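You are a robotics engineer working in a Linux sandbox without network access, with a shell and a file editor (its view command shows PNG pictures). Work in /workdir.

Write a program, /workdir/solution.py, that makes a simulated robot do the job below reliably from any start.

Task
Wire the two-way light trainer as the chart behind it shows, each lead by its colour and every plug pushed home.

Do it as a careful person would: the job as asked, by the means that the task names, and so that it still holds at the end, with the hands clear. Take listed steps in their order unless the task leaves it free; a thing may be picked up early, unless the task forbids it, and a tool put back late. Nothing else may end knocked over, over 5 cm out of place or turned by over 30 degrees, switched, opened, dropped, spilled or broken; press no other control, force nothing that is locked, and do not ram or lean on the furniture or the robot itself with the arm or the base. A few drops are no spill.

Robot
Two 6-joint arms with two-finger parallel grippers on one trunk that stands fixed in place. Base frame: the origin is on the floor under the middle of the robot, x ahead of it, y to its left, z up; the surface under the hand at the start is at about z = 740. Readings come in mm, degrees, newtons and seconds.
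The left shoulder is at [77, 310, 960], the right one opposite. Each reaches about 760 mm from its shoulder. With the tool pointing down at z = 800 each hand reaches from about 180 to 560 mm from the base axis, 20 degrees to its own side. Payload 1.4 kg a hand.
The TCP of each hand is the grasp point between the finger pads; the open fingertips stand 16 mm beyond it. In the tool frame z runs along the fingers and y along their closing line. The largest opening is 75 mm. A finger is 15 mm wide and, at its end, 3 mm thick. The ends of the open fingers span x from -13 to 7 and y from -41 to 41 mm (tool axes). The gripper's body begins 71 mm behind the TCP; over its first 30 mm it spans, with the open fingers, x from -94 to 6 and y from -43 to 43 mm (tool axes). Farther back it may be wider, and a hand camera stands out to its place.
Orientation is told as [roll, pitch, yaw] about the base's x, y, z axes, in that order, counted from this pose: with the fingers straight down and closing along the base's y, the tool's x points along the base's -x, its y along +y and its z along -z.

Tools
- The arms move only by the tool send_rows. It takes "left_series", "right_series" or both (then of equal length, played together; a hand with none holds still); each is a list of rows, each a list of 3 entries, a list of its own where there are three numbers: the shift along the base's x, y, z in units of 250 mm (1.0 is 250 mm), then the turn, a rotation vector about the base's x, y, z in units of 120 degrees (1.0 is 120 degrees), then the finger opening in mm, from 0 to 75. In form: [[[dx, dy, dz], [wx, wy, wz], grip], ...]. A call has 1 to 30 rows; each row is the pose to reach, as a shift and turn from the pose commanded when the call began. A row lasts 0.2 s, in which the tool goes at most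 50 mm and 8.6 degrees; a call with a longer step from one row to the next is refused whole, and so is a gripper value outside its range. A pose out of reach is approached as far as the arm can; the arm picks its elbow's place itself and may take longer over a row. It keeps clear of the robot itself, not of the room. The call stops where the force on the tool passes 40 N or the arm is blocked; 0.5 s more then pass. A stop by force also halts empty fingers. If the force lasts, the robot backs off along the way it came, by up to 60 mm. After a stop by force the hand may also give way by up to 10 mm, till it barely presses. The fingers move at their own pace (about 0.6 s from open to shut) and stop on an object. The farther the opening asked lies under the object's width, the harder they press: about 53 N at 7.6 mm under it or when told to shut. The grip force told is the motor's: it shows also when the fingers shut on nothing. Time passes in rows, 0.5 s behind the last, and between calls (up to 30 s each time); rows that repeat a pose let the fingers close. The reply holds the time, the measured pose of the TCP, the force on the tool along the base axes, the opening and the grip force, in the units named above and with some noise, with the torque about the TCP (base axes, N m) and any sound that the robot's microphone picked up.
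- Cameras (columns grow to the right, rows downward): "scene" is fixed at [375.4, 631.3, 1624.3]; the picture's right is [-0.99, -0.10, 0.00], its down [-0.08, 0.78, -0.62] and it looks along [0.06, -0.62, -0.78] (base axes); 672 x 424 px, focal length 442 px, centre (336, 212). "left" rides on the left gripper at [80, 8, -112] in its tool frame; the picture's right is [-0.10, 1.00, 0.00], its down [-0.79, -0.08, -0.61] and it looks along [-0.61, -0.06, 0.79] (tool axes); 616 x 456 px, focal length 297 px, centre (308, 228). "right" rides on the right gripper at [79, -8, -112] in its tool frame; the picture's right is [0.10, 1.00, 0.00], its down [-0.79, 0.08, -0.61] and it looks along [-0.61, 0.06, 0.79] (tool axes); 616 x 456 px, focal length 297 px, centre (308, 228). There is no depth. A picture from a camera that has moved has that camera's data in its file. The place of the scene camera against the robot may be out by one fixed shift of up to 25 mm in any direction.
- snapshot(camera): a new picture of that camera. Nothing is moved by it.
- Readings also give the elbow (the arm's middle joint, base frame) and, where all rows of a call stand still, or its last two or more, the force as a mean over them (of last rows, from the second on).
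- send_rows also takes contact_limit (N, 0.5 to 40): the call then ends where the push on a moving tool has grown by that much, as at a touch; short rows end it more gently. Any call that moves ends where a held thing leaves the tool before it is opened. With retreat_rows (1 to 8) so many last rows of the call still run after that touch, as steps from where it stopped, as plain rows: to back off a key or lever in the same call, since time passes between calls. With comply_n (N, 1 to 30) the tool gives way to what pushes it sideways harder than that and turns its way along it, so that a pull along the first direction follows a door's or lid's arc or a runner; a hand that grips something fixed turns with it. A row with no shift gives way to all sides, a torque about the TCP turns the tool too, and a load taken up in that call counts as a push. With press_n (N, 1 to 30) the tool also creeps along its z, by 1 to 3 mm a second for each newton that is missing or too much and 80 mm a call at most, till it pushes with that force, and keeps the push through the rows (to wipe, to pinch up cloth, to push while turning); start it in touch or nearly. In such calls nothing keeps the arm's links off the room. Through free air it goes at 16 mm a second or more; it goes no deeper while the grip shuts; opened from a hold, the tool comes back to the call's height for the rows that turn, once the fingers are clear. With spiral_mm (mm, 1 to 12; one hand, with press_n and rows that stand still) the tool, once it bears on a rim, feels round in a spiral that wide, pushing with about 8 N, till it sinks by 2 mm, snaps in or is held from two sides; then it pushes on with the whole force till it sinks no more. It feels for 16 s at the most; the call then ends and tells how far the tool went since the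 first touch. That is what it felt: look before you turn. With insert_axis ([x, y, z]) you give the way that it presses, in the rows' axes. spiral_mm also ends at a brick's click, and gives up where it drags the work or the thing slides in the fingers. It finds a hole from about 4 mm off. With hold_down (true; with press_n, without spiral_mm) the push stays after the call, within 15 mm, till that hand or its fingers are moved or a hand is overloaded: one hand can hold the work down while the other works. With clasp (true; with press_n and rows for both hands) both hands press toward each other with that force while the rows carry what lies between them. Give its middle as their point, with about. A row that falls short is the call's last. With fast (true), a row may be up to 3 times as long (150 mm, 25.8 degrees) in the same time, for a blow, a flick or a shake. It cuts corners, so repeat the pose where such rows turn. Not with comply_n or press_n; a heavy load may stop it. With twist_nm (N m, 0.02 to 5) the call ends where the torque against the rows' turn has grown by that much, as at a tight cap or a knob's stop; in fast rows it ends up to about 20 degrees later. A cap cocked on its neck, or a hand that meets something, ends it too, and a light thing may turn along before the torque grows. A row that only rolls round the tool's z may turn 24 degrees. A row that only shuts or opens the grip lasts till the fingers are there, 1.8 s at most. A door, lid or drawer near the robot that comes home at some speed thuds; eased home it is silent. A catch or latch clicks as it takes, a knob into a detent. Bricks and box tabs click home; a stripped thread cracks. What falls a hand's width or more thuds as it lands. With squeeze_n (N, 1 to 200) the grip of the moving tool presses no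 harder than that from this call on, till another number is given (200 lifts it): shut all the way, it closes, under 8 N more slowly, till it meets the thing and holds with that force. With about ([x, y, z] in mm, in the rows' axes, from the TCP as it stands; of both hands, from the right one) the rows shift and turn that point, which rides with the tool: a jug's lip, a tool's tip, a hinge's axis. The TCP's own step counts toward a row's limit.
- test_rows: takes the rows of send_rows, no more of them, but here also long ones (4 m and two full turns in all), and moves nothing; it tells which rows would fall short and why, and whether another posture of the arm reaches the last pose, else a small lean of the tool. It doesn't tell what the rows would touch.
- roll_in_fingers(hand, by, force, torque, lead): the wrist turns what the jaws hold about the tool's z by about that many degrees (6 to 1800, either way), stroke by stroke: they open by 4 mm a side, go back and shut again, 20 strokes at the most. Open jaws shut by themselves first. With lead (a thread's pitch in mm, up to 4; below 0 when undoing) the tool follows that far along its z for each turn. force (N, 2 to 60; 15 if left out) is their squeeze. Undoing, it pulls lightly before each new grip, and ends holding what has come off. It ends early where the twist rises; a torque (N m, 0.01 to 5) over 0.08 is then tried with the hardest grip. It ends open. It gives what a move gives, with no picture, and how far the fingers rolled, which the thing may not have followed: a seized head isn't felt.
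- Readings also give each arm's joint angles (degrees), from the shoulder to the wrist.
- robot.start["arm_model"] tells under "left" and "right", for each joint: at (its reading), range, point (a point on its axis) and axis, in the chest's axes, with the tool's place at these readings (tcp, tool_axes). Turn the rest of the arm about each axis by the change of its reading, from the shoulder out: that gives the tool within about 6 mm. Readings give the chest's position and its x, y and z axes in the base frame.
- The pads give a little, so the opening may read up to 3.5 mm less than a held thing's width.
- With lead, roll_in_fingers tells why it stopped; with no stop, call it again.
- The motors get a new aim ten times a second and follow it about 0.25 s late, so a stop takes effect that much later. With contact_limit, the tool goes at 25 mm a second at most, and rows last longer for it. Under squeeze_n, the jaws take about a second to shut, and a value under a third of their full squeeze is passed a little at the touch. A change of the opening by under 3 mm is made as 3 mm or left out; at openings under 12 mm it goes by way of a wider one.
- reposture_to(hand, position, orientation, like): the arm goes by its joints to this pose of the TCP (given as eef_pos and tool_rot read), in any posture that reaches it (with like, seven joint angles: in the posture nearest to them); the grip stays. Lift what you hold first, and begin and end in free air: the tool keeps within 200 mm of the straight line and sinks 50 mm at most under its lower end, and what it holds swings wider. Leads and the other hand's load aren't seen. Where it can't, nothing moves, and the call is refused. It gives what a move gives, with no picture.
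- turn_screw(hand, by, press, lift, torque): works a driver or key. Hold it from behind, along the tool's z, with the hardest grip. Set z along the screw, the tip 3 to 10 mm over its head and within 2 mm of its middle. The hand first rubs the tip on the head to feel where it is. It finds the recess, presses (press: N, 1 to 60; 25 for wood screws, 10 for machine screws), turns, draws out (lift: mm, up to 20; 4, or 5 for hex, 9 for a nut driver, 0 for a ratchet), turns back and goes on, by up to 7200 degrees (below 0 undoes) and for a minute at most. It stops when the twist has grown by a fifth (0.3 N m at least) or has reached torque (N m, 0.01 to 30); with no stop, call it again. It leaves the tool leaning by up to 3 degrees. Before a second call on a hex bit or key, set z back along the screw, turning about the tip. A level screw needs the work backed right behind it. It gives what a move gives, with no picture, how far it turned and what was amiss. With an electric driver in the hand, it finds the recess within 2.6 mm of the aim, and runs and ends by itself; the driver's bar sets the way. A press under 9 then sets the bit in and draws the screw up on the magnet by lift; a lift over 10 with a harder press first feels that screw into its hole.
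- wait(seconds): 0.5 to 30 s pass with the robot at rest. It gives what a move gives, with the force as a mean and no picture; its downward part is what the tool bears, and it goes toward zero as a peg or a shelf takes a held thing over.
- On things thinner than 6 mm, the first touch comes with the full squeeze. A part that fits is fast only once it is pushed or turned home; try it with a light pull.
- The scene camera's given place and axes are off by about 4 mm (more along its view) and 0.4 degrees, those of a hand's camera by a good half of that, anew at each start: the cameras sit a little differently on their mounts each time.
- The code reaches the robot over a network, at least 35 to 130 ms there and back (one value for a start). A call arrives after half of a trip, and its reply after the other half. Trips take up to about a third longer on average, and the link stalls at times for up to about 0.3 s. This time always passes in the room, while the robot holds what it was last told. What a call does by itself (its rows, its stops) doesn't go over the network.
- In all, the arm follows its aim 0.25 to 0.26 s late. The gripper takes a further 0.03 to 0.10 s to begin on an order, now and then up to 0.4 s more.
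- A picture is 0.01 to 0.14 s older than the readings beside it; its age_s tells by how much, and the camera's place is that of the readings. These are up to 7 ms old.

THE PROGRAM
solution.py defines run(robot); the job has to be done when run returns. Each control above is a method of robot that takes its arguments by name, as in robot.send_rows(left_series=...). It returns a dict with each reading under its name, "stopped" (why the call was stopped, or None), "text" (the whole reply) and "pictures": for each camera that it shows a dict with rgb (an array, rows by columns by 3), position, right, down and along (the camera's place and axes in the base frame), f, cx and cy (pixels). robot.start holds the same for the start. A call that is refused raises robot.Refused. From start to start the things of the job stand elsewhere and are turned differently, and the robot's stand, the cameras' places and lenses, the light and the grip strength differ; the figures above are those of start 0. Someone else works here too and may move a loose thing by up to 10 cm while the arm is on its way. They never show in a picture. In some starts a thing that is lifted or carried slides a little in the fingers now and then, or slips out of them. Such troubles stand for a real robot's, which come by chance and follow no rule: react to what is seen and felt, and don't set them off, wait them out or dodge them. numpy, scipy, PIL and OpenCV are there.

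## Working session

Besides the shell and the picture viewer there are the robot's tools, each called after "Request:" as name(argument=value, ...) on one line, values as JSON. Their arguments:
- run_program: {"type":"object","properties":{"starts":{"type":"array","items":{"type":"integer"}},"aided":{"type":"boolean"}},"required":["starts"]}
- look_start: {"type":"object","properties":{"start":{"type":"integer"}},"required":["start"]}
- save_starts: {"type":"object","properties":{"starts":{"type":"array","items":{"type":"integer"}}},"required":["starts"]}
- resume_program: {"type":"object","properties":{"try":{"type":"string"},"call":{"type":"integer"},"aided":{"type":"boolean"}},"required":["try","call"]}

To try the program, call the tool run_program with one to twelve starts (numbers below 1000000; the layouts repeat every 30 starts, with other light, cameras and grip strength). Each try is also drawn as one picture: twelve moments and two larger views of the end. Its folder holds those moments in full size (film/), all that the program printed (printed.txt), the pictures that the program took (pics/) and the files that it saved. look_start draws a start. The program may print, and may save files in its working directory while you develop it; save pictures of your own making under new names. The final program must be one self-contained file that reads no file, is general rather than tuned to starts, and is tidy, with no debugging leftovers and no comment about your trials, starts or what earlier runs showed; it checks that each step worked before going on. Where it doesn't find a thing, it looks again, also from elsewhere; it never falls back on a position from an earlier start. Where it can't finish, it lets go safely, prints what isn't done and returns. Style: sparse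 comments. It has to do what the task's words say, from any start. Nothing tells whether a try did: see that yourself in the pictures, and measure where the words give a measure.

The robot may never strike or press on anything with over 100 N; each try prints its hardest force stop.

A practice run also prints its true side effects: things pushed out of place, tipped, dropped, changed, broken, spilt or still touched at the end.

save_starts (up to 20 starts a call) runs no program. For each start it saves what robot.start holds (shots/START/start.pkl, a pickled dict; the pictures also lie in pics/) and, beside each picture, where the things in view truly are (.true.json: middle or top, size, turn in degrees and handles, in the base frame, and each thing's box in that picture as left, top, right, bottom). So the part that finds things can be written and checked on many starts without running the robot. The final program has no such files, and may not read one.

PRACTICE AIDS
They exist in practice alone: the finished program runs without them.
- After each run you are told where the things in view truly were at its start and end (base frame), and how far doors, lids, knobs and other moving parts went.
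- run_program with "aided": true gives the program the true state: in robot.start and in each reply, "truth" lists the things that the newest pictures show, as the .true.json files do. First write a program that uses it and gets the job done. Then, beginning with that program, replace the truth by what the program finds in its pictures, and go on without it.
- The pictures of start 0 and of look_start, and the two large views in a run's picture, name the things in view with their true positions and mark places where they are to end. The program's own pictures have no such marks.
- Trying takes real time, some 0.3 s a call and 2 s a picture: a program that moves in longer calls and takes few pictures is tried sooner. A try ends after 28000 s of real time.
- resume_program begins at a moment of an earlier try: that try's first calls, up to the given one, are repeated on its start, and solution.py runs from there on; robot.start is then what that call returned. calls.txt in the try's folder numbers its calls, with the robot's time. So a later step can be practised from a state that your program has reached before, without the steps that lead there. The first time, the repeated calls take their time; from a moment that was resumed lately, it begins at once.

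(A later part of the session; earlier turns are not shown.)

```bash
cd /workdir; ls runs/014_start16/pics | wc -l; cut -c1-210 runs/014_start16/dbg.txt | head -150
```

```text
228
  shift [-0.1, -0.6, -1.8]
  sight 1 left 154 89 [14.1, 6.3, 1.6] [0.2, -1.3, -2.6]
  shift [-0.2, -0.6, -2.0]
  sight 2 left 150 93 [4.9, 0.6, -1.5] [0.7, 1.3, 0.5]
  shift [-0.2, -0.6, -2.0]
  sight 3 left 110 81 [0.5, -0.6, -0.3] [0.3, -0.0, -0.1]
  shift [-0.1, -0.6, -2.1]
  sight 4 left 120 86 [0.8, 1.0, 0.0] [0.1, -0.2, 0.1]
  shift [-0.1, -0.6, -2.1]
  sight 5 left 178 93 [0.2, 0.9, 0.2] [-0.1, 0.3, -0.1]
calibrated left [472.0, -69.7, 779.9, -0.4] [-0.0, -0.2, 0.2, -1.1, 0.2, -3.3, 0.1, 0.1, -0.0, 0.1, 0.0]
  shift [-1.1, 1.6, -1.8]
  sight 6 right 155 92 [1.5, 7.2, 3.4] [2.1, -2.3, -1.3]
  shift [-1.1, 1.6, -1.8]
  sight 7 right 166 93 [0.4, -0.7, -1.6] [-0.1, 0.2, -0.1]
  shift [-1.1, 1.6, -1.8]
  sight 8 right 182 91 [-0.7, 1.8, 0.6] [-0.1, -0.5, 0.1]
  shift [-1.2, 1.7, -1.6]
  sight 9 right 124 93 [0.8, -0.9, -0.6] [-0.0, -0.4, -0.1]
  shift [-1.2, 1.7, -1.6]
  sight 10 right 173 92 [-0.3, -0.2, 0.4] [0.0, 0.1, 0.1]
calibrated right [477.5, -63.9, 779.9, 0.6] [0.5, -0.3, 0.4, -3.0, -0.4, 0.7, 0.2, 0.1, 0.2, -0.1, -0.0]
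  scan 11 green 0.64@[-86, 95, -58] 0.49@[-46, 120, -56]
  scan 11 blue
  scan 11 brown
  scan 11 black
  scan 11 grey
  scan 11 orange
  scan 12 green
  scan 12 blue 0.71@[-87, -147, 79] 0.70@[-42, -156, 79]
  scan 12 brown
  scan 12 black
  scan 12 grey
  scan 12 orange
  scan 13 green
  scan 13 blue
  scan 13 brown 0.36@[49, 339, -73]
  scan 13 black
  scan 13 grey 0.49@[-62, 273, -102] 0.44@[-107, 284, -103]
  scan 13 orange
  scan 14 green
  scan 14 blue 0.69@[-89, -147, 79] 0.68@[-44, -155, 79]
  scan 14 brown
  scan 14 black 0.52@[92, -359, 68]
  scan 14 grey
  scan 14 orange 0.78@[-14, -333, 103] 0.77@[-58, -344, 105]
  scan 15 green
  scan 15 blue
  scan 15 brown 0.70@[49, 340, -75] 0.60@[94, 351, -75]
  scan 15 black
  scan 15 grey 0.35@[201, 321, 81]
  scan 15 orange
  scan 16 green
  scan 16 blue
  scan 16 brown
  scan 16 black 0.70@[94, -360, 67] 0.63@[137, -376, 69]
  scan 16 grey
  scan 16 orange 0.58@[-12, -333, 105]
== green 55.2 []
 plan green 0 left 0.0 [-85.6, 95.4] -58.0 turn/tilt/roll/skew 0.0 25.0 0.0 0.0 True
  scan 17 green 0.71@[-86, 94, -59] 0.67@[-47, 118, -57]
     true [-53, 113, -59] [-92, 89, -59]
  scan 18 green 0.66@[-86, 95, -59] 0.64@[-47, 120, -56]
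     true [-53, 113, -59] [-92, 89, -59]
  touch [-4.4, -1.9, -0.8] gap -0.9 F [-1.0, 0.8, 5.6]
  scan 19 green 0.62@[-86, 97, -58]
     true [-52, 113, -59] [-92, 89, -59]
  grip 11.1 [0.4, 0.1, 0.6]
  sight 21 left 72 83 [-0.6, -1.5, 0.6] [-0.2, 0.2, -0.4]
  before [-15.1, -1.8, -1.3] [0.3, -0.4] frame [0.4, 1.1, -0.4] []
   aligned [-6.8, -1.1, 0.5] [0.1, -0.2]
   aligned [-7.8, 0.4, -2.2] [0.2, -0.0]
   aligned [-6.9, 0.2, -1.0] [0.2, -0.1]
   met [1.4, -1.3, 1.8] [0.0, -0.1] F [-5.1, -0.1, -1.0]
   push 7 0.0 [2.5, -1.0, 2.4] [-0.2, 0.0] F [-7.4, 0.2, 0.8] False
   push 11 0.0 [3.8, -1.3, 2.6] [-0.4, 0.1] F [-13.0, 0.8, 2.0] False
  sight 23 left 73 82 [-0.3, -0.3, 0.4] [-0.1, 0.3, -0.2]
  before [-14.4, 2.0, -1.8] [0.3, 0.3] frame [0.2, 0.2, -0.2] []
   aligned [-4.3, -1.3, 3.2] [-0.5, 0.0]
   aligned [-4.9, -0.5, 1.4] [-0.3, -0.0]
   aligned [-5.6, -0.6, -0.2] [-0.0, -0.1]
   met [5.3, 0.7, -1.1] [-0.4, 0.2] F [-2.4, -0.2, -3.1]
   push 7 0.0 [7.3, 0.9, -0.4] [-0.3, 0.3] F [-6.0, 1.9, -2.6] False
   push 11 0.0 [12.7, 0.8, 0.0] [-1.0, 0.5] F [-7.8, 1.4, -3.7] False
   push 15 0.3 [15.7, 0.7, 0.6] [-0.3, -0.3] F [-12.4, -0.7, -3.6] False
  !! 111.8 None snap
   push 19 0.3 [21.1, 0.7, 1.2] [-0.7, 0.1] F [-16.0, -0.0, -4.7] True
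   eased [15.8, -0.3, -1.3] [0.2, -0.2] F [-0.5, -0.1, -0.1]
  scan 24 green 0.52@[-46, 117, -56]
     true
== green 120.9 [0]
 plan green 11 right 3.5 [-46.0, 117.5] -55.7 turn/tilt/roll/skew 0.0 25.0 8.0 0.0 True
  scan 25 green 0.72@[-46, 120, -57]
     true
  scan 26 green 0.69@[-45, 120, -57]
     true
  touch [-0.2, -2.7, -0.7] gap -0.5 F [-0.4, 0.4, 4.7]
  scan 27 green 0.68@[-45, 120, -57]
     true
  grip 11.3 [-0.2, -0.6, -0.3]
  sight 29 right 75 86 [0.8, 0.9, 1.7] [0.3, 0.1, 0.3]
  before [-14.6, 2.1, 0.5] [0.3, 0.5] frame [-0.4, -0.2, -1.3] []
   aligned [-7.0, 0.6, -1.5] [0.2, 0.2]
   aligned [-5.1, -0.3, -0.9] [0.1, 0.1]
   met [2.9, -0.5, 0.9] [-0.2, -0.4] F [-1.2, 0.8, -1.2]
   push 7 0.0 [7.1, 0.1, 1.0] [-0.7, -0.3] F [-5.4, -0.2, -2.6] False
   push 11 0.0 [12.6, -1.0, 1.5] [-1.3, -0.4] F [-5.4, 0.4, -7.3] False
   push 15 0.3 [16.2, -1.3, 2.2] [-0.5, -0.6] F [-12.4, -0.5, -3.3] False
  !! 158.7 None snap
   push 19 0.3 [21.0, -1.3, 2.3] [-0.7, -0.4] F [-14.7, 0.3, -3.6] True
   eased [15.4, -0.6, 0.2] [-0.2, -0.3] F [0.7, 0.4, -0.3]
  scan 30 green
     true
== blue 167.6 [0, 11]
 plan blue 10 right 0.0 [-87.8, -147.6] 79.4 turn/tilt/roll/skew 0.0 25.0 0.0 0.0 True
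  scan 31 blue 0.72@[-42, -156, 79] 0.64@[-87, -148, 80]
     true [-95, -152, 79] [-50, -160, 79]
  scan 32 blue 0.67@[-87, -149, 80]
     true [-95, -152, 79] [-50, -160, 79]
  touch [-2.2, 3.1, -1.6] gap -1.8 F [-0.6, 0.8, 1.3]
  scan 33 blue 0.59@[-88, -151, 80]
     true [-95, -151, 79] [-50, -160, 79]
  grip 11.2 [1.3, 0.3, 0.2]
  !! 179.4 stopped in row 5 (right hand): the held thing left the tool; the commanded pose is now the measured one thud
  SETBACK stopped in row 5 (right hand): the held thing left the tool; the commanded pose is now the measured one
== blue 181.7 [0, 11]
 plan blue 10 right 3.4 [-42.0, -156.1] 79.2 turn/tilt/roll/skew 0.0 25.0 -8.0 0.0 True
  scan 34 blue 0.75@[-41, -155, 80] 0.58@[-79, -146, 79]
     true [-88, -149, 76] [-50, -160, 79]
  scan 35 blue 0.61@[-42, -156, 80] 0.57@[-79, -147, 79]
     true [-88, -149, 76] [-50, -160, 79]
  touch [-1.0, 5.8, -1.9] gap -1.5 F [0.3, -0.4, 3.9]
  scan 36 blue 0.36@[-41, -156, 79]
     true [-87, -149, 76] [-50, -160, 79]
  grip 11.3 [0.5, 0.4, -0.0]
  sight 38 right 79 85 [0.2, 0.8, 0.9] [0.3, -0.0, 0.5]
  before [-17.0, 2.6, -1.1] [0.6, 0.5] frame [-0.2, -0.6, -0.7] [([-46.6, -2.6, -1.5], -1, 90)]
   aligned [-6.8, 1.9, -0.3] [0.3, 0.4]
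   aligned [-7.2, 0.5, -0.7] [0.2, 0.0]
   met [1.6, 0.5, 0.4] [-0.2, 0.2] F [-4.3, -0.6, -0.5]
   push 7 0.0 [5.4, -0.4, 0.5] [-0.5, -0.1] F [-4.4, -1.6, -5.4] False
   push 11 0.0 [11.7, -0.6, 1.0] [-1.2, -0.2] F [-7.3, 0.2, -5.8] False
   push 15 0.3 [14.9, -0.7, 1.3] [-0.5, -0.4] F [-12.6, 0.5, -3.7] False
   push 19 0.3 [17.9, -0.9, 1.9] [-0.5, -0.1] F [-15.2, 0.7, -2.7] False
  !! 216.2 None snap
   push 22 0.3 [21.7, -0.7, 1.9] [-0.7, 0.1] F [-17.9, 0.7, -2.4] True
   eased [15.0, 0.2, -0.2] [0.1, 0.4] F [-0.8, 0.8, 0.4]
  scan 39 blue 0.49@[-78, -76, 69]
     true [-83, -82, 69]
== blue 225.4 [0, 10, 11]
```

View /workdir/runs/014_start16/film.png

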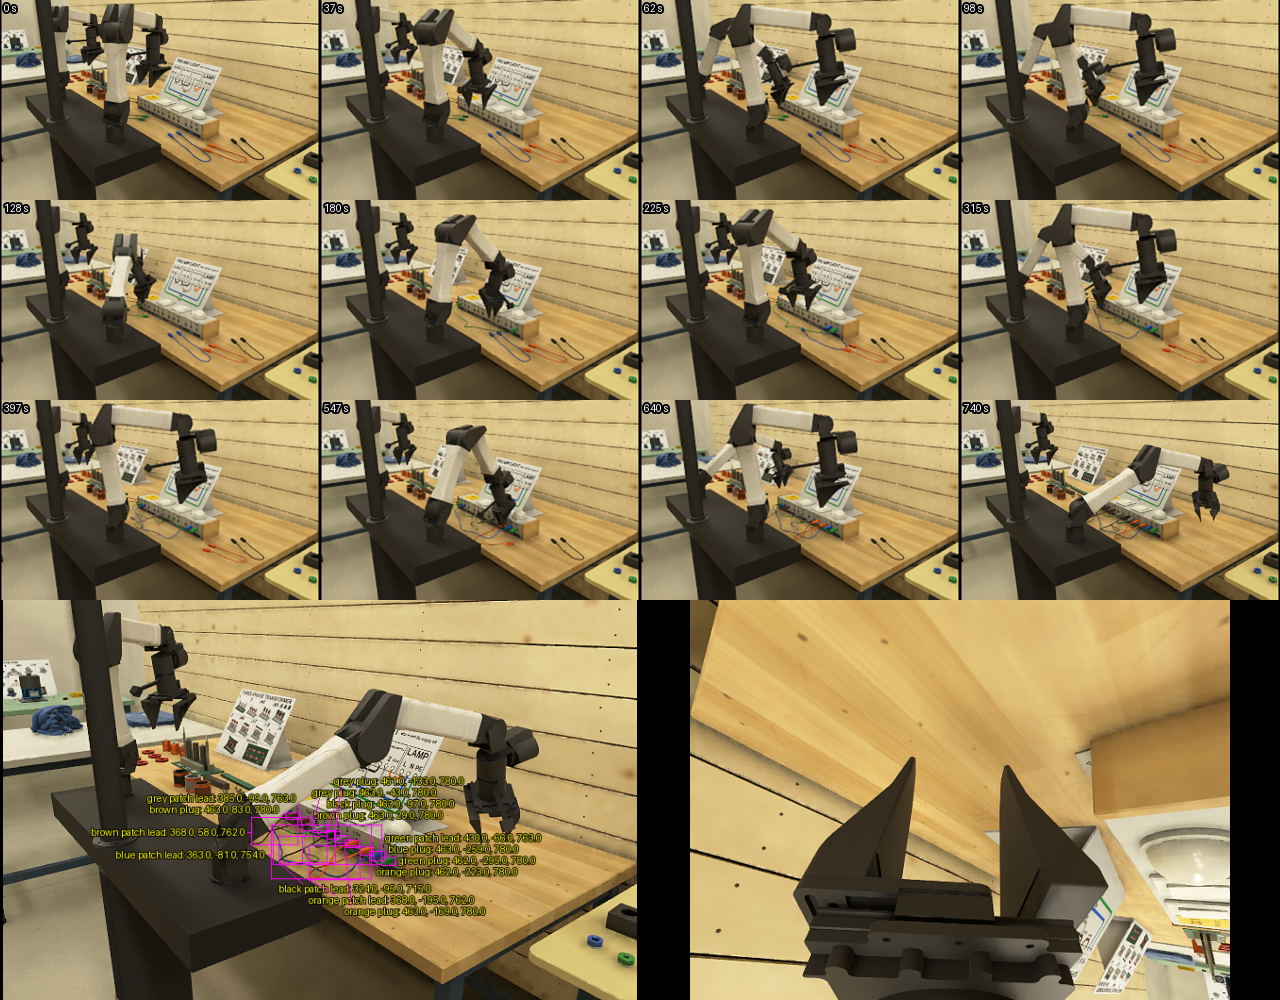

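```bash
cd /workdir; ls -la --time-style=full-iso runs/014_start16/pics | sed -n '4p;$p' | cut -c30-; ls -la --time-style=full-iso runs/014_start0 runs/014_start16 | cut -c30-; tail -n +151 runs/014_start16/dbg.txt | grep -v -e 'true$' -e aligned -e eased -e '  sight' -e 'push 7' | cut -c1-170 | head -230
```

```text
97 1970-01-01 00:00:00.000000000 +0000 000_left.json
06 1970-01-01 00:00:00.000000000 +0000 498_right.png


4096 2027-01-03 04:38:51.212089582 +0000 .
4096 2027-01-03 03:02:39.724348773 +0000 ..
1594 1970-01-01 00:00:00.000000000 +0000 calls.txt
0425 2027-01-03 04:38:11.200091378 +0000 dbg.txt
4096 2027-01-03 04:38:51.144089585 +0000 film
1255 1970-01-01 00:00:00.000000000 +0000 film.png
4396 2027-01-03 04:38:11.228091377 +0000 log.pkl
0480 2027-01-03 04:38:08.539177906 +0000 pics
 176 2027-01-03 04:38:11.228091377 +0000 printed.txt
3774 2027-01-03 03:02:39.732002696 +0000 solution.py



4096 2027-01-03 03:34:11.024263836 +0000 .
4096 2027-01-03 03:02:39.724348773 +0000 ..
9545 1970-01-01 00:00:00.000000000 +0000 calls.txt
1561 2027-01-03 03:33:53.048264644 +0000 dbg.txt
4096 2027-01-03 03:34:10.992263838 +0000 film
2286 1970-01-01 00:00:00.000000000 +0000 film.png
3443 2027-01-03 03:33:53.060264643 +0000 log.pkl
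2288 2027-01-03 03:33:52.978682046 +0000 pics
  60 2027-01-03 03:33:53.060264643 +0000 printed.txt
3774 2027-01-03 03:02:38.856379695 +0000 solution.py
 plan blue 1 right 2.6 [-78.4, -76.3] 69.4 turn/tilt/roll/skew 0.0 34.0 0.0 0.0 True
  scan 40 blue 0.43@[-76, -77, 70]
     true [-83, -82, 69]
  scan 41 blue 0.56@[-77, -78, 71]
     true [-83, -82, 69]
  touch [-2.5, 3.6, -0.9] gap -1.1 F [-2.3, -2.5, 8.2]
  scan 42 blue 0.54@[-78, -79, 70]
     true [-83, -82, 69]
  grip 11.2 [2.7, -0.8, 0.2]
  !! lag [8.9, -2.1, -6.8, -19.4, -14.5, 6.6] q [48.7, 53.1, 67.7, 70.5, 133.2, 45.3]
  !! 241.0 stopped in row 4 (right hand): the force on the tool passed its limit at 40 N (the readings are from after the stop); the commanded pose is now the measured on
  setback in insert: stopped in row 4 (right hand): the force on the tool passed its limit at 40 N (the readings are from after the stop); the commanded pose is now the m
  rest 0.2 [-104.0, 168.0, -34.0] 0.0 clutter 0.0
  !! lag [-0.3, -2.0, -1.7, 6.7, 4.1, -6.6] q [33.5, 23.1, 110.2, 25.3, 99.7, 36.1]
  !! lag [6.8, -1.8, -7.7, -14.4, -13.0, 4.8] q [51.7, 45.2, 81.9, 60.2, 132.0, 48.0]
  !! 247.6 stopped in row 6 (right hand): the force on the tool passed its limit at 42 N (the readings are from after the stop); the commanded pose is now the measured on
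  SETBACK stopped in row 6 (right hand): the force on the tool passed its limit at 42 N (the readings are from after the stop); the commanded pose is now the measured one
  !! lag [0.3, -0.7, -1.0, 7.6, 3.5, -3.1] q [51.1, 42.5, 74.2, 65.4, 130.0, 50.3]
== blue 250.8 [0, 10, 11]
  scan 45 blue 0.68@[-79, -25, 45]
     true [-87, -28, 43]
 plan blue 1 left 1.5 [-79.2, -25.0] 44.8 turn/tilt/roll/skew 0.0 25.0 0.0 0.0 True
  scan 46 blue 0.66@[-81, -23, 44]
     true [-87, -28, 43]
  scan 47 blue 0.63@[-81, -22, 44]
     true [-87, -28, 43]
  touch [-1.6, -2.8, 3.1] gap 2.9 F [1.0, -1.0, 6.7]
  scan 48 blue 0.66@[-88, -21, 50]
     true [-90, -25, 48]
  grip 11.3 [2.8, -3.7, -2.4]
  before [-17.9, 0.7, -2.8] [0.5, -0.1] frame [0.6, 0.7, -0.5] [([-40.5, -4.9, -5.5], -1, 90)]
   met [-2.8, 0.9, -0.5] [1.0, -0.3] F [-5.5, 1.4, -0.8]
   push 11 0.0 [-0.7, 0.9, 0.3] [0.4, -0.1] F [-9.4, -1.5, -0.1] False
  before [-16.2, 2.1, -3.3] [0.5, 0.1] frame [0.4, -0.0, -0.3] [([-38.5, -4.0, -6.4], -1, 90)]
   met [2.1, 0.9, 2.3] [0.2, -0.2] F [-4.5, 0.9, -0.3]
   push 11 0.0 [8.4, 1.0, 3.7] [-0.8, 0.4] F [-7.1, -0.3, -2.0] False
   push 15 0.3 [11.2, 1.2, 3.5] [-0.3, -0.0] F [-15.9, 1.0, -0.3] False
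   push 19 0.3 [13.2, 1.2, 4.2] [0.0, -0.1] F [-16.7, -0.3, -1.2] False
   push 22 0.3 [14.6, 1.1, 4.8] [-0.2, -0.2] F [-16.7, -2.2, -3.2] False
  !! 317.5 None snap
   push 25 0.3 [19.2, 0.9, 5.4] [-1.0, 0.6] F [-20.8, -1.0, -4.1] True
  scan 53 blue
== grey 326.9 [0, 1, 10, 11]
 plan grey 5 left 0.0 [-59.6, 272.9] -101.8 turn/tilt/roll/skew 0.0 25.0 0.0 0.0 True
  scan 54 grey 0.61@[-63, 272, -104] 0.52@[-108, 283, -105]
     true [-66, 265, -105] [-110, 278, -105]
  scan 55 grey 0.60@[-63, 272, -105]
     true [-66, 265, -105] [-110, 278, -105]
  touch [-0.5, -1.9, -0.9] gap -1.1 F [1.0, 1.6, 4.4]
  scan 56 grey 0.43@[-63, 273, -104]
     true [-66, 265, -105] [-109, 277, -105]
  grip 11.1 [1.2, 0.4, -0.0]
  before [-13.7, 0.6, 1.2] [-0.2, -0.2] frame [0.0, 0.3, -0.3] [([-41.2, -6.0, 0.5], -1, 90)]
   met [0.7, -1.5, 2.8] [0.3, -0.2] F [-4.5, 1.7, -1.0]
   push 11 0.0 [3.4, -1.2, 3.8] [-0.1, -0.0] F [-11.1, 0.8, -1.5] False
  before [-15.0, 2.8, -6.1] [0.7, 0.1] frame [-0.2, -0.4, 0.1] [([-42.1, -4.1, -6.6], -1, 90)]
   met [6.0, 1.4, -0.5] [-0.6, 0.1] F [-4.0, 1.6, -3.4]
   push 11 0.0 [14.6, 2.2, 0.3] [-0.8, 0.5] F [-11.0, 0.6, -1.7] False
  !! 379.6 None snap
   push 15 0.3 [20.8, 2.5, 0.6] [-0.5, 0.2] F [-13.5, 0.8, -3.2] True
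  scan 61 grey 0.49@[-115, 137, 88]
     true [-119, 133, 87]
== grey 388.5 [0, 1, 5, 10, 11]
 plan grey 7 left 3.0 [-107.7, 282.8] -105.5 turn/tilt/roll/skew 0.0 25.0 0.0 0.0 True
  scan 62 grey
     true [-119, 133, 87]
 plan grey 7 right 0.0 [-115.0, 136.7] 87.9 turn/tilt/roll/skew 0.0 25.0 0.0 0.0 True
  scan 63 grey 0.65@[-116, 140, 89]
     true [-119, 133, 87]
  scan 64 grey 0.69@[-116, 141, 89]
     true [-119, 133, 87]
  touch [-0.7, 2.0, 1.3] gap 1.0 F [-1.4, -1.9, 4.6]
  scan 65 grey 0.61@[-115, 138, 89]
     true [-119, 133, 87]
  grip 11.1 [1.4, 0.7, -0.3]
  before [-16.5, 3.8, 1.8] [-0.1, 0.2] frame [0.7, -0.5, -0.5] [([-50.0, -2.1, 1.6], -1, 91)]
   met [5.2, 1.0, 3.6] [-0.8, 0.0] F [-3.7, -0.4, 1.7]
   push 11 0.0 [7.8, 1.3, 4.0] [-0.6, -0.1] F [-13.1, -0.3, 3.2] False
   push 15 0.3 [8.9, 1.6, 4.4] [0.1, -0.1] F [-16.2, -0.3, 0.5] False
   push 19 0.3 [10.0, 1.3, 5.1] [-0.1, 0.0] F [-17.2, 1.1, 1.5] False
   push 22 0.3 [10.7, 1.4, 5.1] [-0.2, -0.3] F [-20.8, 1.6, 0.7] False
   push 25 0.3 [11.9, 1.5, 5.8] [-0.4, -0.2] F [-24.0, 0.5, -0.0] False
  !! 439.1 stopped in row 4 (right hand): the arm was blocked; the commanded pose is now the measured one None
   push 28 0.3 [-9.7, -2.0, -0.4] [4.3, 1.0] F [-1.7, -0.3, 0.9] False
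  setback in insert: the plug does not go home
  rest 0.1 [-68.0, -72.0, -34.0] 0.0 clutter 0.0
  !! lag [0.3, -1.7, -0.4, 5.3, -1.9, 0.5] q [31.2, 26.1, 105.1, 24.0, 107.4, 28.0]
== grey 455.8 [0, 1, 5, 10, 11]
 plan grey 7 right 0.0 [-68.0, -72.0] 0.0 turn/tilt/roll/skew 0.0 25.0 0.0 0.0 True
  scan 70 grey 0.72@[-69, -77, -19]
     true [-78, -83, -25]
  scan 71 grey 0.67@[-70, -78, -18]
     true [-78, -83, -25]
  touch [1.1, -2.4, -0.3] gap -0.5 F [-1.4, 0.4, 5.2]
  scan 72 grey
     true [-78, -83, -25]
  grip 11.1 [0.5, 1.6, 0.3]
  before [-16.4, -0.8, -2.0] [0.5, 0.3] frame [0.4, -0.5, -0.3] [([-47.0, -6.0, -1.4], -46, 89)]
   met [2.9, 1.3, 2.4] [-0.2, 0.0] F [-3.9, -0.4, -0.3]
   push 11 0.0 [5.3, 1.2, 3.9] [-0.2, -0.2] F [-11.1, 0.2, -1.2] False
  before [-15.6, -2.9, -3.2] [0.4, -0.3] frame [0.2, 0.6, -0.2] [([-46.1, -9.1, -2.4], -59, 89)]
   met [7.4, -1.5, -0.4] [-0.6, -0.3] F [-0.9, 0.8, -1.4]
   push 11 0.0 [15.9, -1.5, 0.3] [-0.8, -0.5] F [-8.7, 0.3, -4.3] False
   push 15 0.3 [18.4, -1.6, 0.5] [-0.1, -0.7] F [-14.2, 0.8, -1.4] False
  !! 506.9 None snap
   push 19 0.3 [21.9, -1.5, 1.1] [-0.4, -0.4] F [-17.4, 1.0, -1.0] True
  scan 77 grey
== orange 515.7 [0, 1, 5, 7, 10, 11]
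 plan orange 9 right 7.3 [-56.2, -344.5] 104.8 turn/tilt/roll/skew 0.0 25.0 0.0 -20.0 True
  scan 78 orange 0.83@[-12, -333, 105] 0.81@[-59, -344, 107]
     true [-68, -349, 107] [-21, -339, 104]
  scan 79 orange 0.79@[-60, -344, 107]
     true [-68, -349, 107] [-21, -339, 104]
  touch [1.0, 1.5, -1.3] gap -1.5 F [0.6, 1.1, 4.5]
  scan 80 orange 0.74@[-59, -346, 108]
     true [-68, -349, 107] [-21, -339, 104]
  grip 11.2 [0.5, -0.1, 0.2]
  before [-15.9, 0.7, -0.6] [0.1, 0.1] frame [0.1, -0.1, -0.6] [([-42.0, -5.0, -0.5], -1, 90)]
   met [1.3, -0.5, -0.1] [0.0, -0.1] F [-3.0, -0.1, -1.0]
   push 11 0.0 [9.7, -0.7, 0.4] [-0.9, -0.4] F [-10.6, 0.3, -2.0] False
   push 15 0.3 [12.1, -0.7, 1.2] [-0.2, -0.6] F [-13.8, 0.7, -0.9] False
  !! 547.1 None snap
   push 19 0.3 [16.6, -0.8, 1.9] [-0.7, -0.4] F [-14.7, 0.7, -5.0] True
  scan 83 orange 0.81@[-72, -262, -38]
     true [-81, -269, -39]
== orange 555.8 [0, 1, 5, 7, 9, 10, 11]
 plan orange 8 right 3.7 [-71.5, -261.6] -38.1 turn/tilt/roll/skew 0.0 25.0 0.0 0.0 True
  scan 84 orange 0.84@[-72, -263, -38]
     true [-81, -269, -39]
  scan 85 orange 0.81@[-73, -261, -39]
     true [-81, -269, -39]
  touch [-2.1, -2.9, -1.0] gap -1.1 F [-2.5, 0.2, 6.3]
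  scan 86 orange 0.74@[-75, -260, -38]
     true [-80, -269, -39]
  grip 11.1 [1.8, -0.0, 0.2]
  before [-13.0, -1.7, 0.7] [0.1, -0.3] frame [-0.2, 0.8, -0.4] [([-42.5, -7.0, 0.5], -1, 90)]
   met [3.3, -1.4, 0.1] [-0.4, -0.5] F [-2.4, -0.8, -3.2]
   push 11 0.0 [13.5, -1.8, 0.6] [-1.1, -0.7] F [-8.5, -1.4, -4.2] False
   push 15 0.3 [16.4, -1.6, 1.4] [-0.3, -0.6] F [-10.4, 1.3, -3.0] False
  !! 585.0 None snap
   push 19 0.3 [21.7, -1.9, 1.4] [-0.8, -0.5] F [-15.7, 0.9, -2.1] True
  scan 89 orange
== brown 594.0 [0, 1, 5, 7, 8, 9, 10, 11]
 plan brown 2 left 0.0 [51.5, 339.3] -75.5 turn/tilt/roll/skew 0.0 25.0 0.0 0.0 True
  scan 90 brown 0.70@[49, 336, -77] 0.68@[92, 347, -75]
     true [92, 340, -77] [48, 330, -77]
  scan 91 brown 0.68@[48, 338, -76] 0.63@[91, 350, -75]
     true [92, 340, -77] [48, 330, -77]
  touch [2.3, -1.2, -2.3] gap -2.5 F [-2.2, -0.5, 4.8]
  scan 92 brown 0.65@[48, 341, -76]
     true [92, 340, -77] [48, 330, -77]
  grip 11.1 [0.3, 0.2, 0.6]
  before [-14.9, -2.0, 0.2] [0.6, -0.5] frame [0.4, 0.5, -0.2] [([-40.5, -8.1, -0.7], -1, 90)]
   met [1.7, 0.6, 0.2] [0.2, -0.1] F [-4.0, 1.6, -2.3]
   push 11 0.0 [15.2, 0.7, 1.0] [-0.9, 0.7] F [-10.1, 1.4, -1.9] False
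  !! 628.9 None snap
   push 15 0.3 [19.3, 0.6, 1.1] [-0.4, 0.2] F [-12.1, 0.9, -2.8] True
  scan 95 brown 0.68@[-72, 284, 41]
     true [-74, 280, 40]
== brown 637.4 [0, 1, 2, 5, 7, 8, 9, 10, 11]
 plan brown 3 left 0.0 [91.3, 349.7] -75.0 turn/tilt/roll/skew 0.0 25.0 0.0 0.0 True
  scan 96 brown
     true [-74, 280, 40]
 plan brown 3 left 0.6 [-72.3, 283.9] 40.6 turn/tilt/roll/skew 0.0 25.0 0.0 0.0 True
  scan 97 brown 0.75@[-72, 285, 41]
     true [-74, 280, 40]
  scan 98 brown 0.70@[-73, 285, 42]
     true [-74, 280, 40]
  !! 649.7 stopped in row 5 (left hand): the force on the tool passed its limit at 40 N (the readings are from after the stop); the commanded pose is now the measured one
  SETBACK the hand met something on its way down
== brown 651.9 [0, 1, 2, 5, 7, 8, 9, 10, 11]
 plan brown 3 left 0.5 [-72.9, 284.6] 41.5 turn/tilt/roll/skew 0.0 25.0 0.0 0.0 True
  scan 99 brown 0.74@[-72, 285, 41]
     true [-74, 280, 40]
  scan 100 brown 0.68@[-73, 285, 41]
     true [-74, 280, 40]
  touch [-1.2, 2.8, -0.5] gap -0.7 F [-1.4, 0.3, 5.8]
  scan 101 brown 0.50@[-76, 282, 40]
     true [-74, 280, 40]
  grip 11.1 [1.9, -1.6, 0.2]
  before [-14.6, -0.7, 0.3] [-0.0, -0.4] frame [0.1, 0.1, 0.0] [([-41.1, -7.2, 0.2], -1, 90)]
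   met [3.7, 1.0, -0.1] [-0.2, 0.3] F [-2.7, 0.5, -3.5]
   push 11 0.0 [14.8, 1.3, 0.6] [-1.0, 0.7] F [-10.2, 1.4, -0.1] False
  !! 676.4 None snap
   push 15 0.3 [20.3, 1.5, 1.1] [-0.8, 0.4] F [-12.3, 0.6, -3.1] True
  scan 104 brown
== black 684.8 [0, 1, 2, 3, 5, 7, 8, 9, 10, 11]
 plan black 6 right 0.0 [95.8, -360.2] 66.8 turn/tilt/roll/skew 0.0 25.0 0.0 0.0 True
  scan 105 black 0.73@[95, -360, 68] 0.72@[137, -377, 68]
     true [87, -367, 68] [128, -384, 68]
  scan 106 black 0.73@[135, -380, 68] 0.73@[93, -363, 69]
     true [87, -367, 68] [128, -384, 68]
  touch [0.2, 0.6, -1.3] gap -1.3 F [2.3, -0.9, 4.7]
  scan 107 black 0.35@[92, -367, 71]
     true [87, -367, 68] [128, -384, 68]
  grip 11.1 [-0.1, -0.2, 0.8]
  before [-17.3, -1.3, -4.5] [0.9, 0.2] frame [0.1, -0.2, 0.1] [([-44.7, -7.2, -4.7], -1, 90)]
   met [0.8, -0.6, 0.6] [0.4, 0.1] F [-4.6, -1.4, -2.0]
   push 11 0.0 [8.1, -0.7, 1.1] [-0.9, -0.5] F [-7.2, 0.3, -7.1] False
   push 15 0.3 [14.5, -0.9, 1.0] [-0.8, -0.9] F [-12.2, -0.4, -2.2] False
  !! 727.1 None snap
   push 19 0.3 [20.1, -1.0, 1.0] [-0.5, -0.6] F [-18.4, 0.2, -3.1] True
  scan 110 black
     true [-185, -30, -97]
== black 736.1 [0, 1, 2, 3, 5, 6, 7, 8, 9, 10, 11]
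 plan black 4 right 4.2 [134.5, -379.9] 67.8 turn/tilt/roll/skew 0.0 25.0 -8.0 -10.0 True
  !! lag [-0.1, -1.2, 5.6, -3.4, -0.3, -0.6] q [-17.3, 66.0, 32.3, 64.6, 72.1, -61.9]
  scan 111 black
     true [-185, -30, -97]
  SETBACK a pose is out of reach
== black 739.7 [0, 1, 2, 3, 5, 6, 7, 8, 9, 10, 11]
  SETBACK a pose is out of reach
== black 739.7 [0, 1, 2, 3, 5, 6, 7, 8, 9, 10, 11]
  SETBACK a pose is out of reach
== black 739.7 [0, 1, 2, 3, 5, 6, 7, 8, 9, 10, 11]
  SETBACK a pose is out of reach
== black 739.7 [0, 1, 2, 3, 5, 6, 7, 8, 9, 10, 11]
  SETBACK a pose is out of reach
== black 739.7 [0, 1, 2, 3, 5, 6, 7, 8, 9, 10, 11]
  SETBACK a pose is out of reach
== black 739.7 [0, 1, 2, 3, 5, 6, 7, 8, 9, 10, 11]
  SETBACK a pose is out of reach
```

```bash
cd /workdir; sed -n '/^== green/,$p' runs/014_start0/dbg.txt | grep -v -e '  true' -e aligned -e eased -e '  sight' -e 'push 7' -e '  scan' -e '  grip 11' -e 'push 22' -e 'push 15' | sed -e 's/turn.tilt.roll.skew//; s/(the readings.*//; s/; the commanded pose.*//; s/frame \[[^]]*\]//' | cut -c1-130 | head -210
```

```text
== green 56.0 []
 plan green 0 left 0.0 [-126.9, 157.3] -95.8  0.0 25.0 0.0 0.0 True
  touch [-3.2, -3.2, -1.6] gap -1.8 F [-0.5, 0.4, 2.5]
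  before [-15.4, -2.9, 0.4] [-0.1, -0.5]  []
   met [1.6, 0.2, 0.4] [0.1, -0.0] F [-5.2, -0.2, -1.6]
   push 11 0.0 [4.0, 0.7, 1.2] [-0.2, 0.2] F [-9.4, 1.3, -3.1] False
  before [-14.3, 3.2, -1.8] [0.4, 0.5]  []
   met [2.5, 2.3, -0.2] [0.2, -0.1] F [-5.0, 2.1, -1.3]
   push 11 0.0 [12.9, 3.1, 0.7] [-1.3, 0.7] F [-5.7, -0.3, -5.8] False
  !! 113.5 None snap
   push 19 0.3 [21.7, 3.9, 1.8] [-0.6, 0.6] F [-16.2, 0.9, -2.2] True
== green 122.7 [0]
 plan green 11 left 25.0 [-81.5, 147.4] -96.6  0.0 25.0 0.0 0.0 False
  touch [-0.6, -0.9, -0.7] gap -0.8 F [-0.8, 1.2, 3.1]
  rest 1.3 [-104.0, -96.0, -34.0] 0.0 clutter 0.0
== green 145.2 [0]
 plan green 11 right 0.0 [-104.0, -96.0] 0.0  0.0 25.0 0.0 0.0 True
 plan green 11 right 0.0 [-99.4, -88.7] -45.8  0.0 25.0 0.0 0.0 True
  touch [0.2, -2.0, -1.4] gap -1.6 F [-0.4, -0.1, 4.3]
  before [-15.2, 2.3, -0.2] [0.5, 0.5]  []
   met [2.8, 1.0, -0.3] [-0.1, 0.1] F [-2.3, -0.2, -1.8]
   push 11 0.0 [8.9, 1.3, 0.9] [-0.8, 0.1] F [-6.7, -0.7, -6.3] False
   push 19 0.3 [16.0, 0.6, 1.8] [-0.3, -0.2] F [-16.3, 0.1, -1.2] False
  !! 188.8 stopped in row 8 (right hand): the arm was blocked
   push 25 0.3 [14.3, 0.9, -0.5] [0.7, 0.2] F [2.2, 0.4, -5.5] True
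== blue 197.2 [0, 11]
 plan blue 10 right 0.1 [-111.1, -213.6] 77.5  0.0 25.0 0.0 0.0 True
  touch [-0.6, 2.1, -1.2] gap -1.3 F [0.1, 0.0, 1.0]
  before [-13.2, 0.3, 0.4] [-0.0, 0.3]  [([-34.5, 3.1, 0.3], 0, 90)]
   met [3.0, 0.0, -0.4] [-0.1, 0.1] F [-3.9, -0.4, -2.3]
   push 11 0.0 [11.9, -0.1, 1.1] [-1.0, -0.1] F [-7.9, -0.3, -4.5] False
  !! 230.8 None snap
   push 19 0.3 [20.4, -0.5, 2.1] [-1.0, -0.1] F [-15.3, 0.6, -5.3] True
== blue 239.9 [0, 10, 11]
 plan blue 1 right 13.0 [-65.1, -218.8] 54.4  0.0 34.0 0.0 -10.0 True
  touch [-2.0, 3.3, -1.2] gap -1.4 F [-1.7, -0.6, 5.5]
  grip 10.8 [0.8, -0.7, 0.3]
  before [-15.5, -6.3, -0.9] [-0.3, -0.3]  [([-36.2, -2.7, -2.0], 0, 91)]
   met [4.2, -2.1, -0.6] [-0.1, -0.3] F [-3.8, -2.8, -0.4]
   push 11 0.0 [14.4, -3.7, 0.4] [-0.7, -0.5] F [-10.8, -1.4, 0.7] False
  !! 267.9 None snap
== grey 276.9 [0, 1, 10, 11]
 plan grey 5 left 1.8 [-18.0, 311.1] -97.0  0.0 34.0 0.0 0.0 True
  touch [-1.9, -0.7, -1.7] gap -1.9 F [-0.4, 0.1, 1.9]
  before [-16.2, 1.7, -1.2] [-0.1, -0.1]  [([-37.3, 3.3, -2.4], 0, 91)]
   met [-0.3, -2.7, 2.9] [0.2, -0.3] F [-5.6, 1.5, 0.8]
   push 11 0.0 [2.0, -1.1, 3.9] [-0.1, -0.0] F [-10.7, -0.2, 0.1] False
  before [-13.0, 4.2, -4.6] [0.4, 0.4]  [([-33.2, 6.0, -5.4], 0, 90)]
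   met [6.0, 2.6, -0.6] [-0.5, 0.2] F [-3.5, 0.7, 0.7]
   push 11 0.0 [13.2, 4.3, 0.4] [-0.8, 0.8] F [-9.6, 0.0, -2.0] False
  !! 339.2 None snap
   push 19 0.3 [21.4, 5.9, 1.1] [-0.2, 0.2] F [-15.2, -0.4, -0.4] True
== grey 348.4 [0, 1, 5, 10, 11]
 plan grey 7 right 0.0 [-113.2, 133.5] 92.3  0.0 25.0 0.0 0.0 True
  !! lag [51.3, 24.6, -7.6, -28.6, -11.7, 198.1] q [-4.6, 13.6, 94.3, 66.1, 81.9, 117.5]
 plan grey 7 left 3.0 [-63.5, 313.3] -99.1  0.0 25.0 0.0 0.0 True
 plan grey 7 left 29.6 [251.2, 273.1] 68.1  0.0 25.0 -32.0 0.0 True
 plan grey 7 right 0.0 [-111.4, 132.8] 91.0  0.0 25.0 0.0 0.0 True
  !! lag [52.4, 24.2, -8.4, -29.1, -11.2, 199.3] q [-5.8, 14.0, 95.3, 66.2, 81.8, 117.3]
  !! lag [0.6, 2.3, -3.4, 1.4, -0.2, 0.3] q [-14.4, 35.2, 74.9, 55.3, 87.8, -2.5]
 plan grey 7 right 0.0 [-111.6, 137.5] 90.8  0.0 25.0 0.0 0.0 True
  !! lag [1.5, 10.8, -6.8, -7.6, -10.8, -159.8] q [45.5, 28.0, 92.5, 44.9, 81.6, 117.1]
  !! lag [1.7, 15.7, -1.5, -17.6, -10.4, -160.6] q [45.1, 28.1, 92.6, 44.8, 80.9, 117.2]
  SETBACK the plug is not where it was
== grey 406.4 [0, 1, 5, 10, 11]
 plan grey 7 right 0.0 [-110.7, 136.5] 90.6  0.0 25.0 0.0 0.0 True
  !! lag [2.2, 11.2, -6.9, -7.4, -11.1, -159.9] q [44.6, 27.6, 92.7, 44.6, 81.9, 117.2]
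  !! lag [2.6, 15.9, -1.3, -17.8, -10.6, -160.3] q [44.4, 27.9, 92.4, 44.9, 81.3, 117.1]
  SETBACK the plug is not where it was
== grey 418.9 [0, 1, 5, 10, 11]
 plan grey 7 right 0.0 [-110.3, 137.1] 91.0  0.0 25.0 0.0 0.0 True
  !! lag [2.2, 11.7, -7.2, -7.7, -11.2, -160.2] q [44.7, 27.3, 92.7, 45.2, 81.9, 117.1]
  !! lag [2.4, 16.4, -1.5, -18.2, -11.0, -160.0] q [44.6, 27.4, 92.6, 45.2, 81.7, 117.2]
  touch [13.7, 6.0, 146.9] gap 145.5 F [-1.1, -1.1, -0.3]
  grip 0.0 [-0.1, -0.0, 0.0]
  SETBACK the grip is not clean
== grey 435.5 [0, 1, 5, 10, 11]
  !! lag [1.5, -5.2, 2.4, 2.8, 6.5, -119.4] q [44.1, 27.8, 91.9, 46.3, 81.1, 117.1]
 plan grey 7 right 0.0 [-112.4, 134.5] 91.4  0.0 25.0 0.0 0.0 True
  !! lag [3.0, 10.7, -5.7, -8.8, -10.4, -160.6] q [43.8, 27.7, 92.2, 46.0, 80.9, 117.1]
  !! lag [3.4, 16.0, -0.9, -19.1, -9.9, -160.7] q [43.4, 27.9, 91.8, 46.4, 80.4, 117.1]
  touch [8.0, 1.7, 147.8] gap 146.7 F [-1.3, -1.1, 0.0]
  grip 0.0 [-0.0, 0.3, -0.5]
  SETBACK the grip is not clean
== grey 445.6 [0, 1, 5, 10, 11]
  !! lag [2.7, -5.6, 3.0, 2.0, 7.5, -119.4] q [42.8, 28.2, 91.3, 47.0, 80.1, 117.1]
 plan grey 7 right 0.0 [-112.6, 134.3] 91.4  0.0 25.0 0.0 0.0 True
  !! lag [4.4, 10.2, -4.6, -10.2, -9.3, -160.6] q [42.4, 28.1, 91.2, 47.4, 79.9, 117.2]
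  !! lag [4.7, 15.7, -0.2, -20.2, -8.9, -160.9] q [42.0, 28.2, 91.2, 47.5, 79.3, 117.1]
  touch [2.4, -2.9, 147.9] gap 147.0 F [-1.8, -0.2, 0.0]
  grip 0.0 [-0.5, -0.5, 0.3]
  SETBACK the grip is not clean
== grey 455.8 [0, 1, 5, 10, 11]
  !! lag [4.3, -5.7, 3.7, 0.4, 8.5, -119.3] q [41.3, 28.3, 90.6, 48.6, 79.2, 117.1]
 plan grey 7 right 0.0 [-112.9, 134.6] 91.8  0.0 25.0 0.0 0.0 True
  !! lag [5.8, 10.2, -4.1, -11.2, -8.5, -161.1] q [41.0, 28.2, 90.6, 48.6, 78.9, 117.2]
  !! lag [6.0, 15.5, 0.7, -22.0, -8.3, -160.6] q [40.9, 28.3, 90.4, 49.1, 78.9, 117.2]
  touch [-5.2, -7.6, 149.9] gap 149.4 F [-1.6, -0.8, -0.3]
  grip 0.0 [-0.2, 0.3, 0.5]
  SETBACK the grip is not clean
== grey 465.9 [0, 1, 5, 10, 11]
  !! lag [5.5, -5.8, 4.1, -0.6, 9.6, -119.4] q [40.1, 28.4, 90.2, 49.6, 78.0, 117.1]
 plan grey 7 right 0.0 [-113.3, 134.7] 91.5  0.0 25.0 0.0 0.0 True
  !! lag [7.1, 9.7, -3.0, -13.1, -7.3, -160.5] q [39.8, 28.6, 89.7, 50.2, 77.9, 117.1]
  !! lag [7.6, 15.1, 1.5, -23.1, -7.0, -160.6] q [39.3, 28.7, 89.5, 50.3, 77.5, 117.0]
  touch [-11.4, -13.3, 151.1] gap 150.9 F [0.6, -0.1, 0.2]
  grip 0.0 [-0.4, -0.2, -1.2]
  SETBACK the grip is not clean
== orange 475.9 [0, 1, 5, 10, 11]
 plan orange 9 right 0.0 [5.0, -371.3] 79.8  0.0 25.0 0.0 0.0 True
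  !! lag [-24.8, 1.5, 27.6, -18.7, -11.5, -192.2] q [0.2, 45.2, 43.5, 87.8, 74.9, 84.8]
 plan orange 9 right 0.0 [-39.0, -363.3] 80.0  0.0 25.0 0.0 0.0 True
  !! lag [-1.0, 0.2, 3.9, -4.5, -0.3, -0.3] q [-25.0, 37.1, 83.7, 67.3, 63.9, -109.0]
  touch [1.7, 0.8, 0.3] gap 0.2 F [-0.6, -0.2, 4.1]
  before [-16.7, 2.3, 2.0] [-0.0, 0.5]  [([-40.2, 5.1, 0.8], 0, 90)]
   met [2.6, -0.2, 1.5] [-0.2, 0.1] F [-1.9, -0.1, -3.2]
   push 11 0.0 [10.8, -0.2, 1.4] [-1.1, -0.2] F [-6.5, -0.1, -4.9] False
   push 19 0.3 [17.8, -0.2, 2.1] [0.1, -0.4] F [-15.1, 0.5, -4.9] False
  !! 517.8 stopped in row 4 (right hand): the arm was blocked
   push 25 0.3 [12.4, 0.2, -0.6] [1.4, 0.3] F [1.6, 0.5, -5.7] False
  setback in insert: the plug does not go home
  rest 0.9 [-104.0, -240.0, -34.0] 0.0 clutter 0.0
  !! 527.9 stopped in row 5 (right hand): the force on the tool passed its limit at 58 N 
  SETBACK stopped in row 5 (right hand): the force on the tool passed its limit at 58 N 
== orange 530.7 [0, 1, 5, 10, 11]
 plan orange 9 right 0.0 [2.2, -370.5] 78.8  0.0 25.0 0.0 0.0 True
 plan orange 9 right 0.0 [-69.6, -294.2] -44.6  0.0 25.0 0.0 0.0 True
  touch [-2.9, -3.2, -0.3] gap -0.6 F [-2.6, 1.0, 6.9]
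  before [-23.1, -1.0, 3.2] [1.8, 0.1]  [([-46.1, 1.2, 3.9], 0, 91)]
  !! lag [-0.2, 1.7, -0.3, -4.5, 0.3, -0.1] q [12.4, 22.8, 123.1, 13.6, 93.0, 9.5]
  !! lag [-0.3, 1.3, -0.5, -3.7, 0.2, -0.1] q [12.5, 23.3, 123.3, 12.8, 93.1, 9.5]
  !! lag [-0.1, 1.2, -0.7, -3.3, 0.5, -0.2] q [12.3, 23.4, 123.5, 12.4, 92.8, 9.6]
   met [-20.6, -0.9, -4.7] [4.5, 0.4] F [-21.6, -2.2, 22.3]
   push 11 0.0 [-19.0, -0.4, -3.0] [1.2, 0.3] F [-26.7, -3.1, 20.9] False
  before [-23.6, -1.0, -3.8] [1.4, 0.5]  [([-47.2, 1.3, 0.0], 0, 105)]
  !! lag [-0.1, 0.4, -0.3, -3.5, 0.6, 0.3] q [12.2, 24.3, 122.9, 12.5, 92.7, 9.1]
  !! lag [-0.2, 0.4, -0.5, -3.1, 0.3, 0.1] q [12.3, 24.3, 123.1, 12.0, 92.9, 9.4]
  !! 578.7 stopped in row 8 (right hand): the force on the tool passed its limit at 43 N 
   met [-37.2, -3.6, -15.7] [8.6, 0.9] F [-2.1, 0.4, 0.8]
   push 11 0.0 [-19.8, -0.8, -7.6] [-0.9, -0.3] F [-16.3, -0.9, 3.5] False
  before [-21.3, -1.3, -10.2] [1.1, -0.1]  [([-47.2, 1.3, 0.1], 0, 126)]
   met [-19.8, -1.7, -12.5] [4.7, 0.4] F [-13.3, -0.5, 7.6]
   push 11 0.0 [-17.5, -1.6, -10.6] [1.6, -0.0] F [-19.2, -0.8, 9.6] False
  before [-21.4, -1.7, -10.2] [2.0, 0.2]  [([-47.2, 1.4, 0.2], 0, 125)]
   met [-19.8, -1.5, -13.3] [5.1, 0.3] F [-16.1, -1.4, 8.2]
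   push 11 0.0 [-17.4, -1.3, -11.3] [2.0, 0.1] F [-21.5, -1.6, 7.4] False
  setback in insert: the pin does not find the socket
  rest 0.6 [-104.0, -216.0, -34.0] 0.0 clutter 0.0
  !! lag [0.1, -0.9, 1.3, 10.6, -0.7, -0.1] q [11.9, 16.3, 114.7, 17.9, 92.9, 9.5]
  !! lag [-0.2, -1.2, 3.5, -0.2, -0.8, -0.9] q [2.1, 1.6, 130.7, 22.1, 89.4, 0.9]
== orange 632.9 [0, 1, 5, 10, 11]
 plan orange 9 right 0.0 [-104.0, -216.0] 0.0  0.0 25.0 0.0 0.0 True
 plan orange 9 right 4.8 [-73.7, -230.0] -29.1  0.0 34.0 0.0 0.0 True
  touch [1.7, -0.1, -0.5] gap -0.6 F [0.3, 0.1, 3.6]
  before [-21.9, 1.2, 2.9] [1.3, 0.5]  [([-44.1, 3.4, 4.2], 0, 93)]
  !! lag [-0.5, 2.2, -0.5, -4.4, 0.5, -0.1] q [13.5, 19.2, 132.6, -1.5, 94.9, 9.3]
  !! lag [-0.4, 1.8, -0.4, -4.2, 0.5, -0.0] q [13.5, 19.6, 132.4, -1.6, 95.0, 9.2]
  !! lag [-0.6, 1.8, -0.5, -3.9, 0.1, -0.2] q [13.6, 19.6, 132.5, -1.9, 95.3, 9.3]
  !! 658.5 stopped in row 2 (right hand): the force on the tool passed its limit at 41 N 
   met [-25.2, -0.1, 1.0] [3.6, 0.4] F [-1.4, 0.2, 3.5]
   push 11 0.0 [-19.2, -0.7, 1.0] [0.0, -0.2] F [-15.7, -1.8, 5.0] False
  before [-22.0, -1.2, -0.9] [1.5, 0.2]  [([-45.0, 1.5, 3.3], 0, 100)]
  !! lag [-0.5, 1.6, -0.9, -3.4, -0.3, -0.2] q [13.4, 19.9, 132.9, -2.5, 95.6, 9.3]
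  !! lag [-0.3, 1.5, -0.7, -3.6, -0.0, -0.0] q [13.3, 20.0, 132.7, -2.4, 95.4, 9.1]
  !! lag [-0.2, 1.4, -0.6, -3.5, 0.3, -0.1] q [13.1, 20.0, 132.7, -2.4, 95.0, 9.2]
  !! 673.8 stopped in row 4 (right hand): the force on the tool passed its limit at 42 N 
   met [-26.0, -2.9, -3.6] [4.4, 0.3] F [-0.4, -0.4, 2.1]
   push 11 0.0 [-19.5, -4.7, -1.5] [-0.5, -0.7] F [-13.6, -1.6, 4.4] False
  before [-22.0, -8.9, -5.3] [1.0, -0.6]  [([-45.2, -5.6, 0.4], -1, 109)]
   met [-18.7, -7.8, -14.8] [5.0, -0.1] F [-15.2, -3.2, 13.3]
   push 11 0.0 [-17.1, -7.8, -12.6] [1.7, -0.4] F [-20.2, -3.4, 10.8] False
  before [-20.7, -5.5, -12.7] [1.7, -0.4]  [([-45.2, -5.6, -6.6], -1, 108)]
   met [-18.0, -4.8, -15.5] [5.2, 0.1] F [-19.4, -4.3, 10.8]
   push 11 0.0 [-16.4, -4.9, -13.8] [2.5, -0.1] F [-24.7, -4.4, 10.3] False
  setback in insert: the pin does not find the socket
  rest 0.2 [-104.0, -168.0, -34.0] 0.0 clutter 0.0
  !! lag [-0.2, -1.7, 1.3, 11.1, 1.8, -0.3] q [12.5, 11.7, 124.2, 4.7, 92.2, 9.0]
  !! lag [-1.4, -0.7, 3.0, -1.1, 0.9, -1.7] q [14.6, -3.0, 138.2, 11.9, 94.4, 11.0]
== orange 727.7 [0, 1, 5, 10, 11]
 plan orange 9 right 0.0 [-104.0, -168.0] 0.0  0.0 25.0 0.0 0.0 True
 plan orange 9 right 4.8 [-83.9, -200.1] -38.4  0.0 25.0 0.0 0.0 True
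  touch [-1.1, -1.3, -0.2] gap -0.2 F [0.0, 0.4, 4.7]
  !! lag [0.2, 1.2, 0.4, -3.3, 0.4, -0.4] q [12.3, 21.8, 124.7, 12.0, 92.7, 10.0]
  before [-21.9, -1.2, 4.2] [1.9, -0.3]  [([-43.2, 1.4, 5.4], 0, 90)]
  !! lag [-0.1, 1.6, -0.8, -3.4, 0.4, -0.4] q [12.3, 22.7, 123.9, 12.6, 92.8, 9.8]
  !! lag [-0.1, 1.4, -0.4, -3.7, 0.5, -0.1] q [12.3, 22.9, 123.5, 12.9, 92.7, 9.5]
  !! lag [-0.1, 0.8, -0.3, -3.5, 0.5, -0.2] q [12.3, 23.5, 123.4, 12.6, 92.6, 9.7]
   met [-19.8, -1.8, -10.7] [4.5, 0.8] F [-19.3, -2.7, 17.5]
   push 11 0.0 [-17.3, -2.8, -9.8] [1.5, 0.5] F [-23.8, -2.1, 15.3] False
  before [-21.8, -3.7, -10.8] [1.7, 0.7]  [([-45.3, -1.6, -0.6], 1, 120)]
   met [-19.4, -4.9, -14.1] [5.0, -0.2] F [-21.5, -3.2, 15.4]
  !! 777.7 stopped in row 3 (right hand): the arm was blocked
   push 11 0.0 [-33.3, -7.9, -16.2] [5.2, -0.1] F [-0.7, 0.2, 1.3] False
  before [-23.9, -6.5, -14.3] [2.2, -0.5]  [([-48.4, -3.7, -2.6], 0, 124)]
   met [-18.3, -7.7, -14.9] [4.8, -0.5] F [-10.6, -1.9, 2.0]
   push 11 0.0 [-15.8, -6.6, -13.2] [1.7, -0.4] F [-16.7, -2.1, 2.0] False
  before [-20.3, -1.8, -10.2] [1.4, -0.1]  [([-45.4, -1.7, 1.4], 0, 125)]
   met [-16.9, -4.1, -13.4] [4.6, 0.1] F [-12.9, -2.2, 1.4]
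   push 11 0.0 [-14.6, -3.1, -12.8] [2.1, -0.1] F [-18.8, -3.3, 3.5] False
  setback in insert: the pin does not find the socket
  rest 0.1 [-104.0, -144.0, -34.0] 0.0 clutter 0.0
  !! lag [-0.4, -1.2, 2.6, 9.0, -0.1, -0.3] q [12.1, 16.7, 113.2, 19.7, 92.2, 9.4]
== orange 828.8 [0, 1, 5, 10, 11]
 plan orange 9 right 0.0 [-104.0, -144.0] 0.0  0.0 25.0 0.0 0.0 True
 plan orange 9 right 1.6 [-89.9, -179.1] -53.7  0.0 25.0 0.0 0.0 True
  touch [0.2, -0.2, -0.4] gap -0.4 F [1.0, -0.2, 2.0]
  before [-17.8, 0.7, 6.4] [0.5, -0.5]  [([-41.3, 3.3, 7.4], -1, 92)]
  !! lag [-0.2, 1.9, -0.2, -3.6, 0.5, -0.3] q [12.1, 23.3, 121.8, 13.4, 92.6, 9.5]
  !! lag [-0.2, 1.6, 0.1, -3.8, 0.4, -0.3] q [12.1, 23.6, 121.5, 13.6, 92.6, 9.5]
  !! lag [-0.2, 1.6, -0.1, -3.4, 0.4, -0.4] q [12.2, 23.6, 121.7, 13.2, 92.7, 9.6]
```

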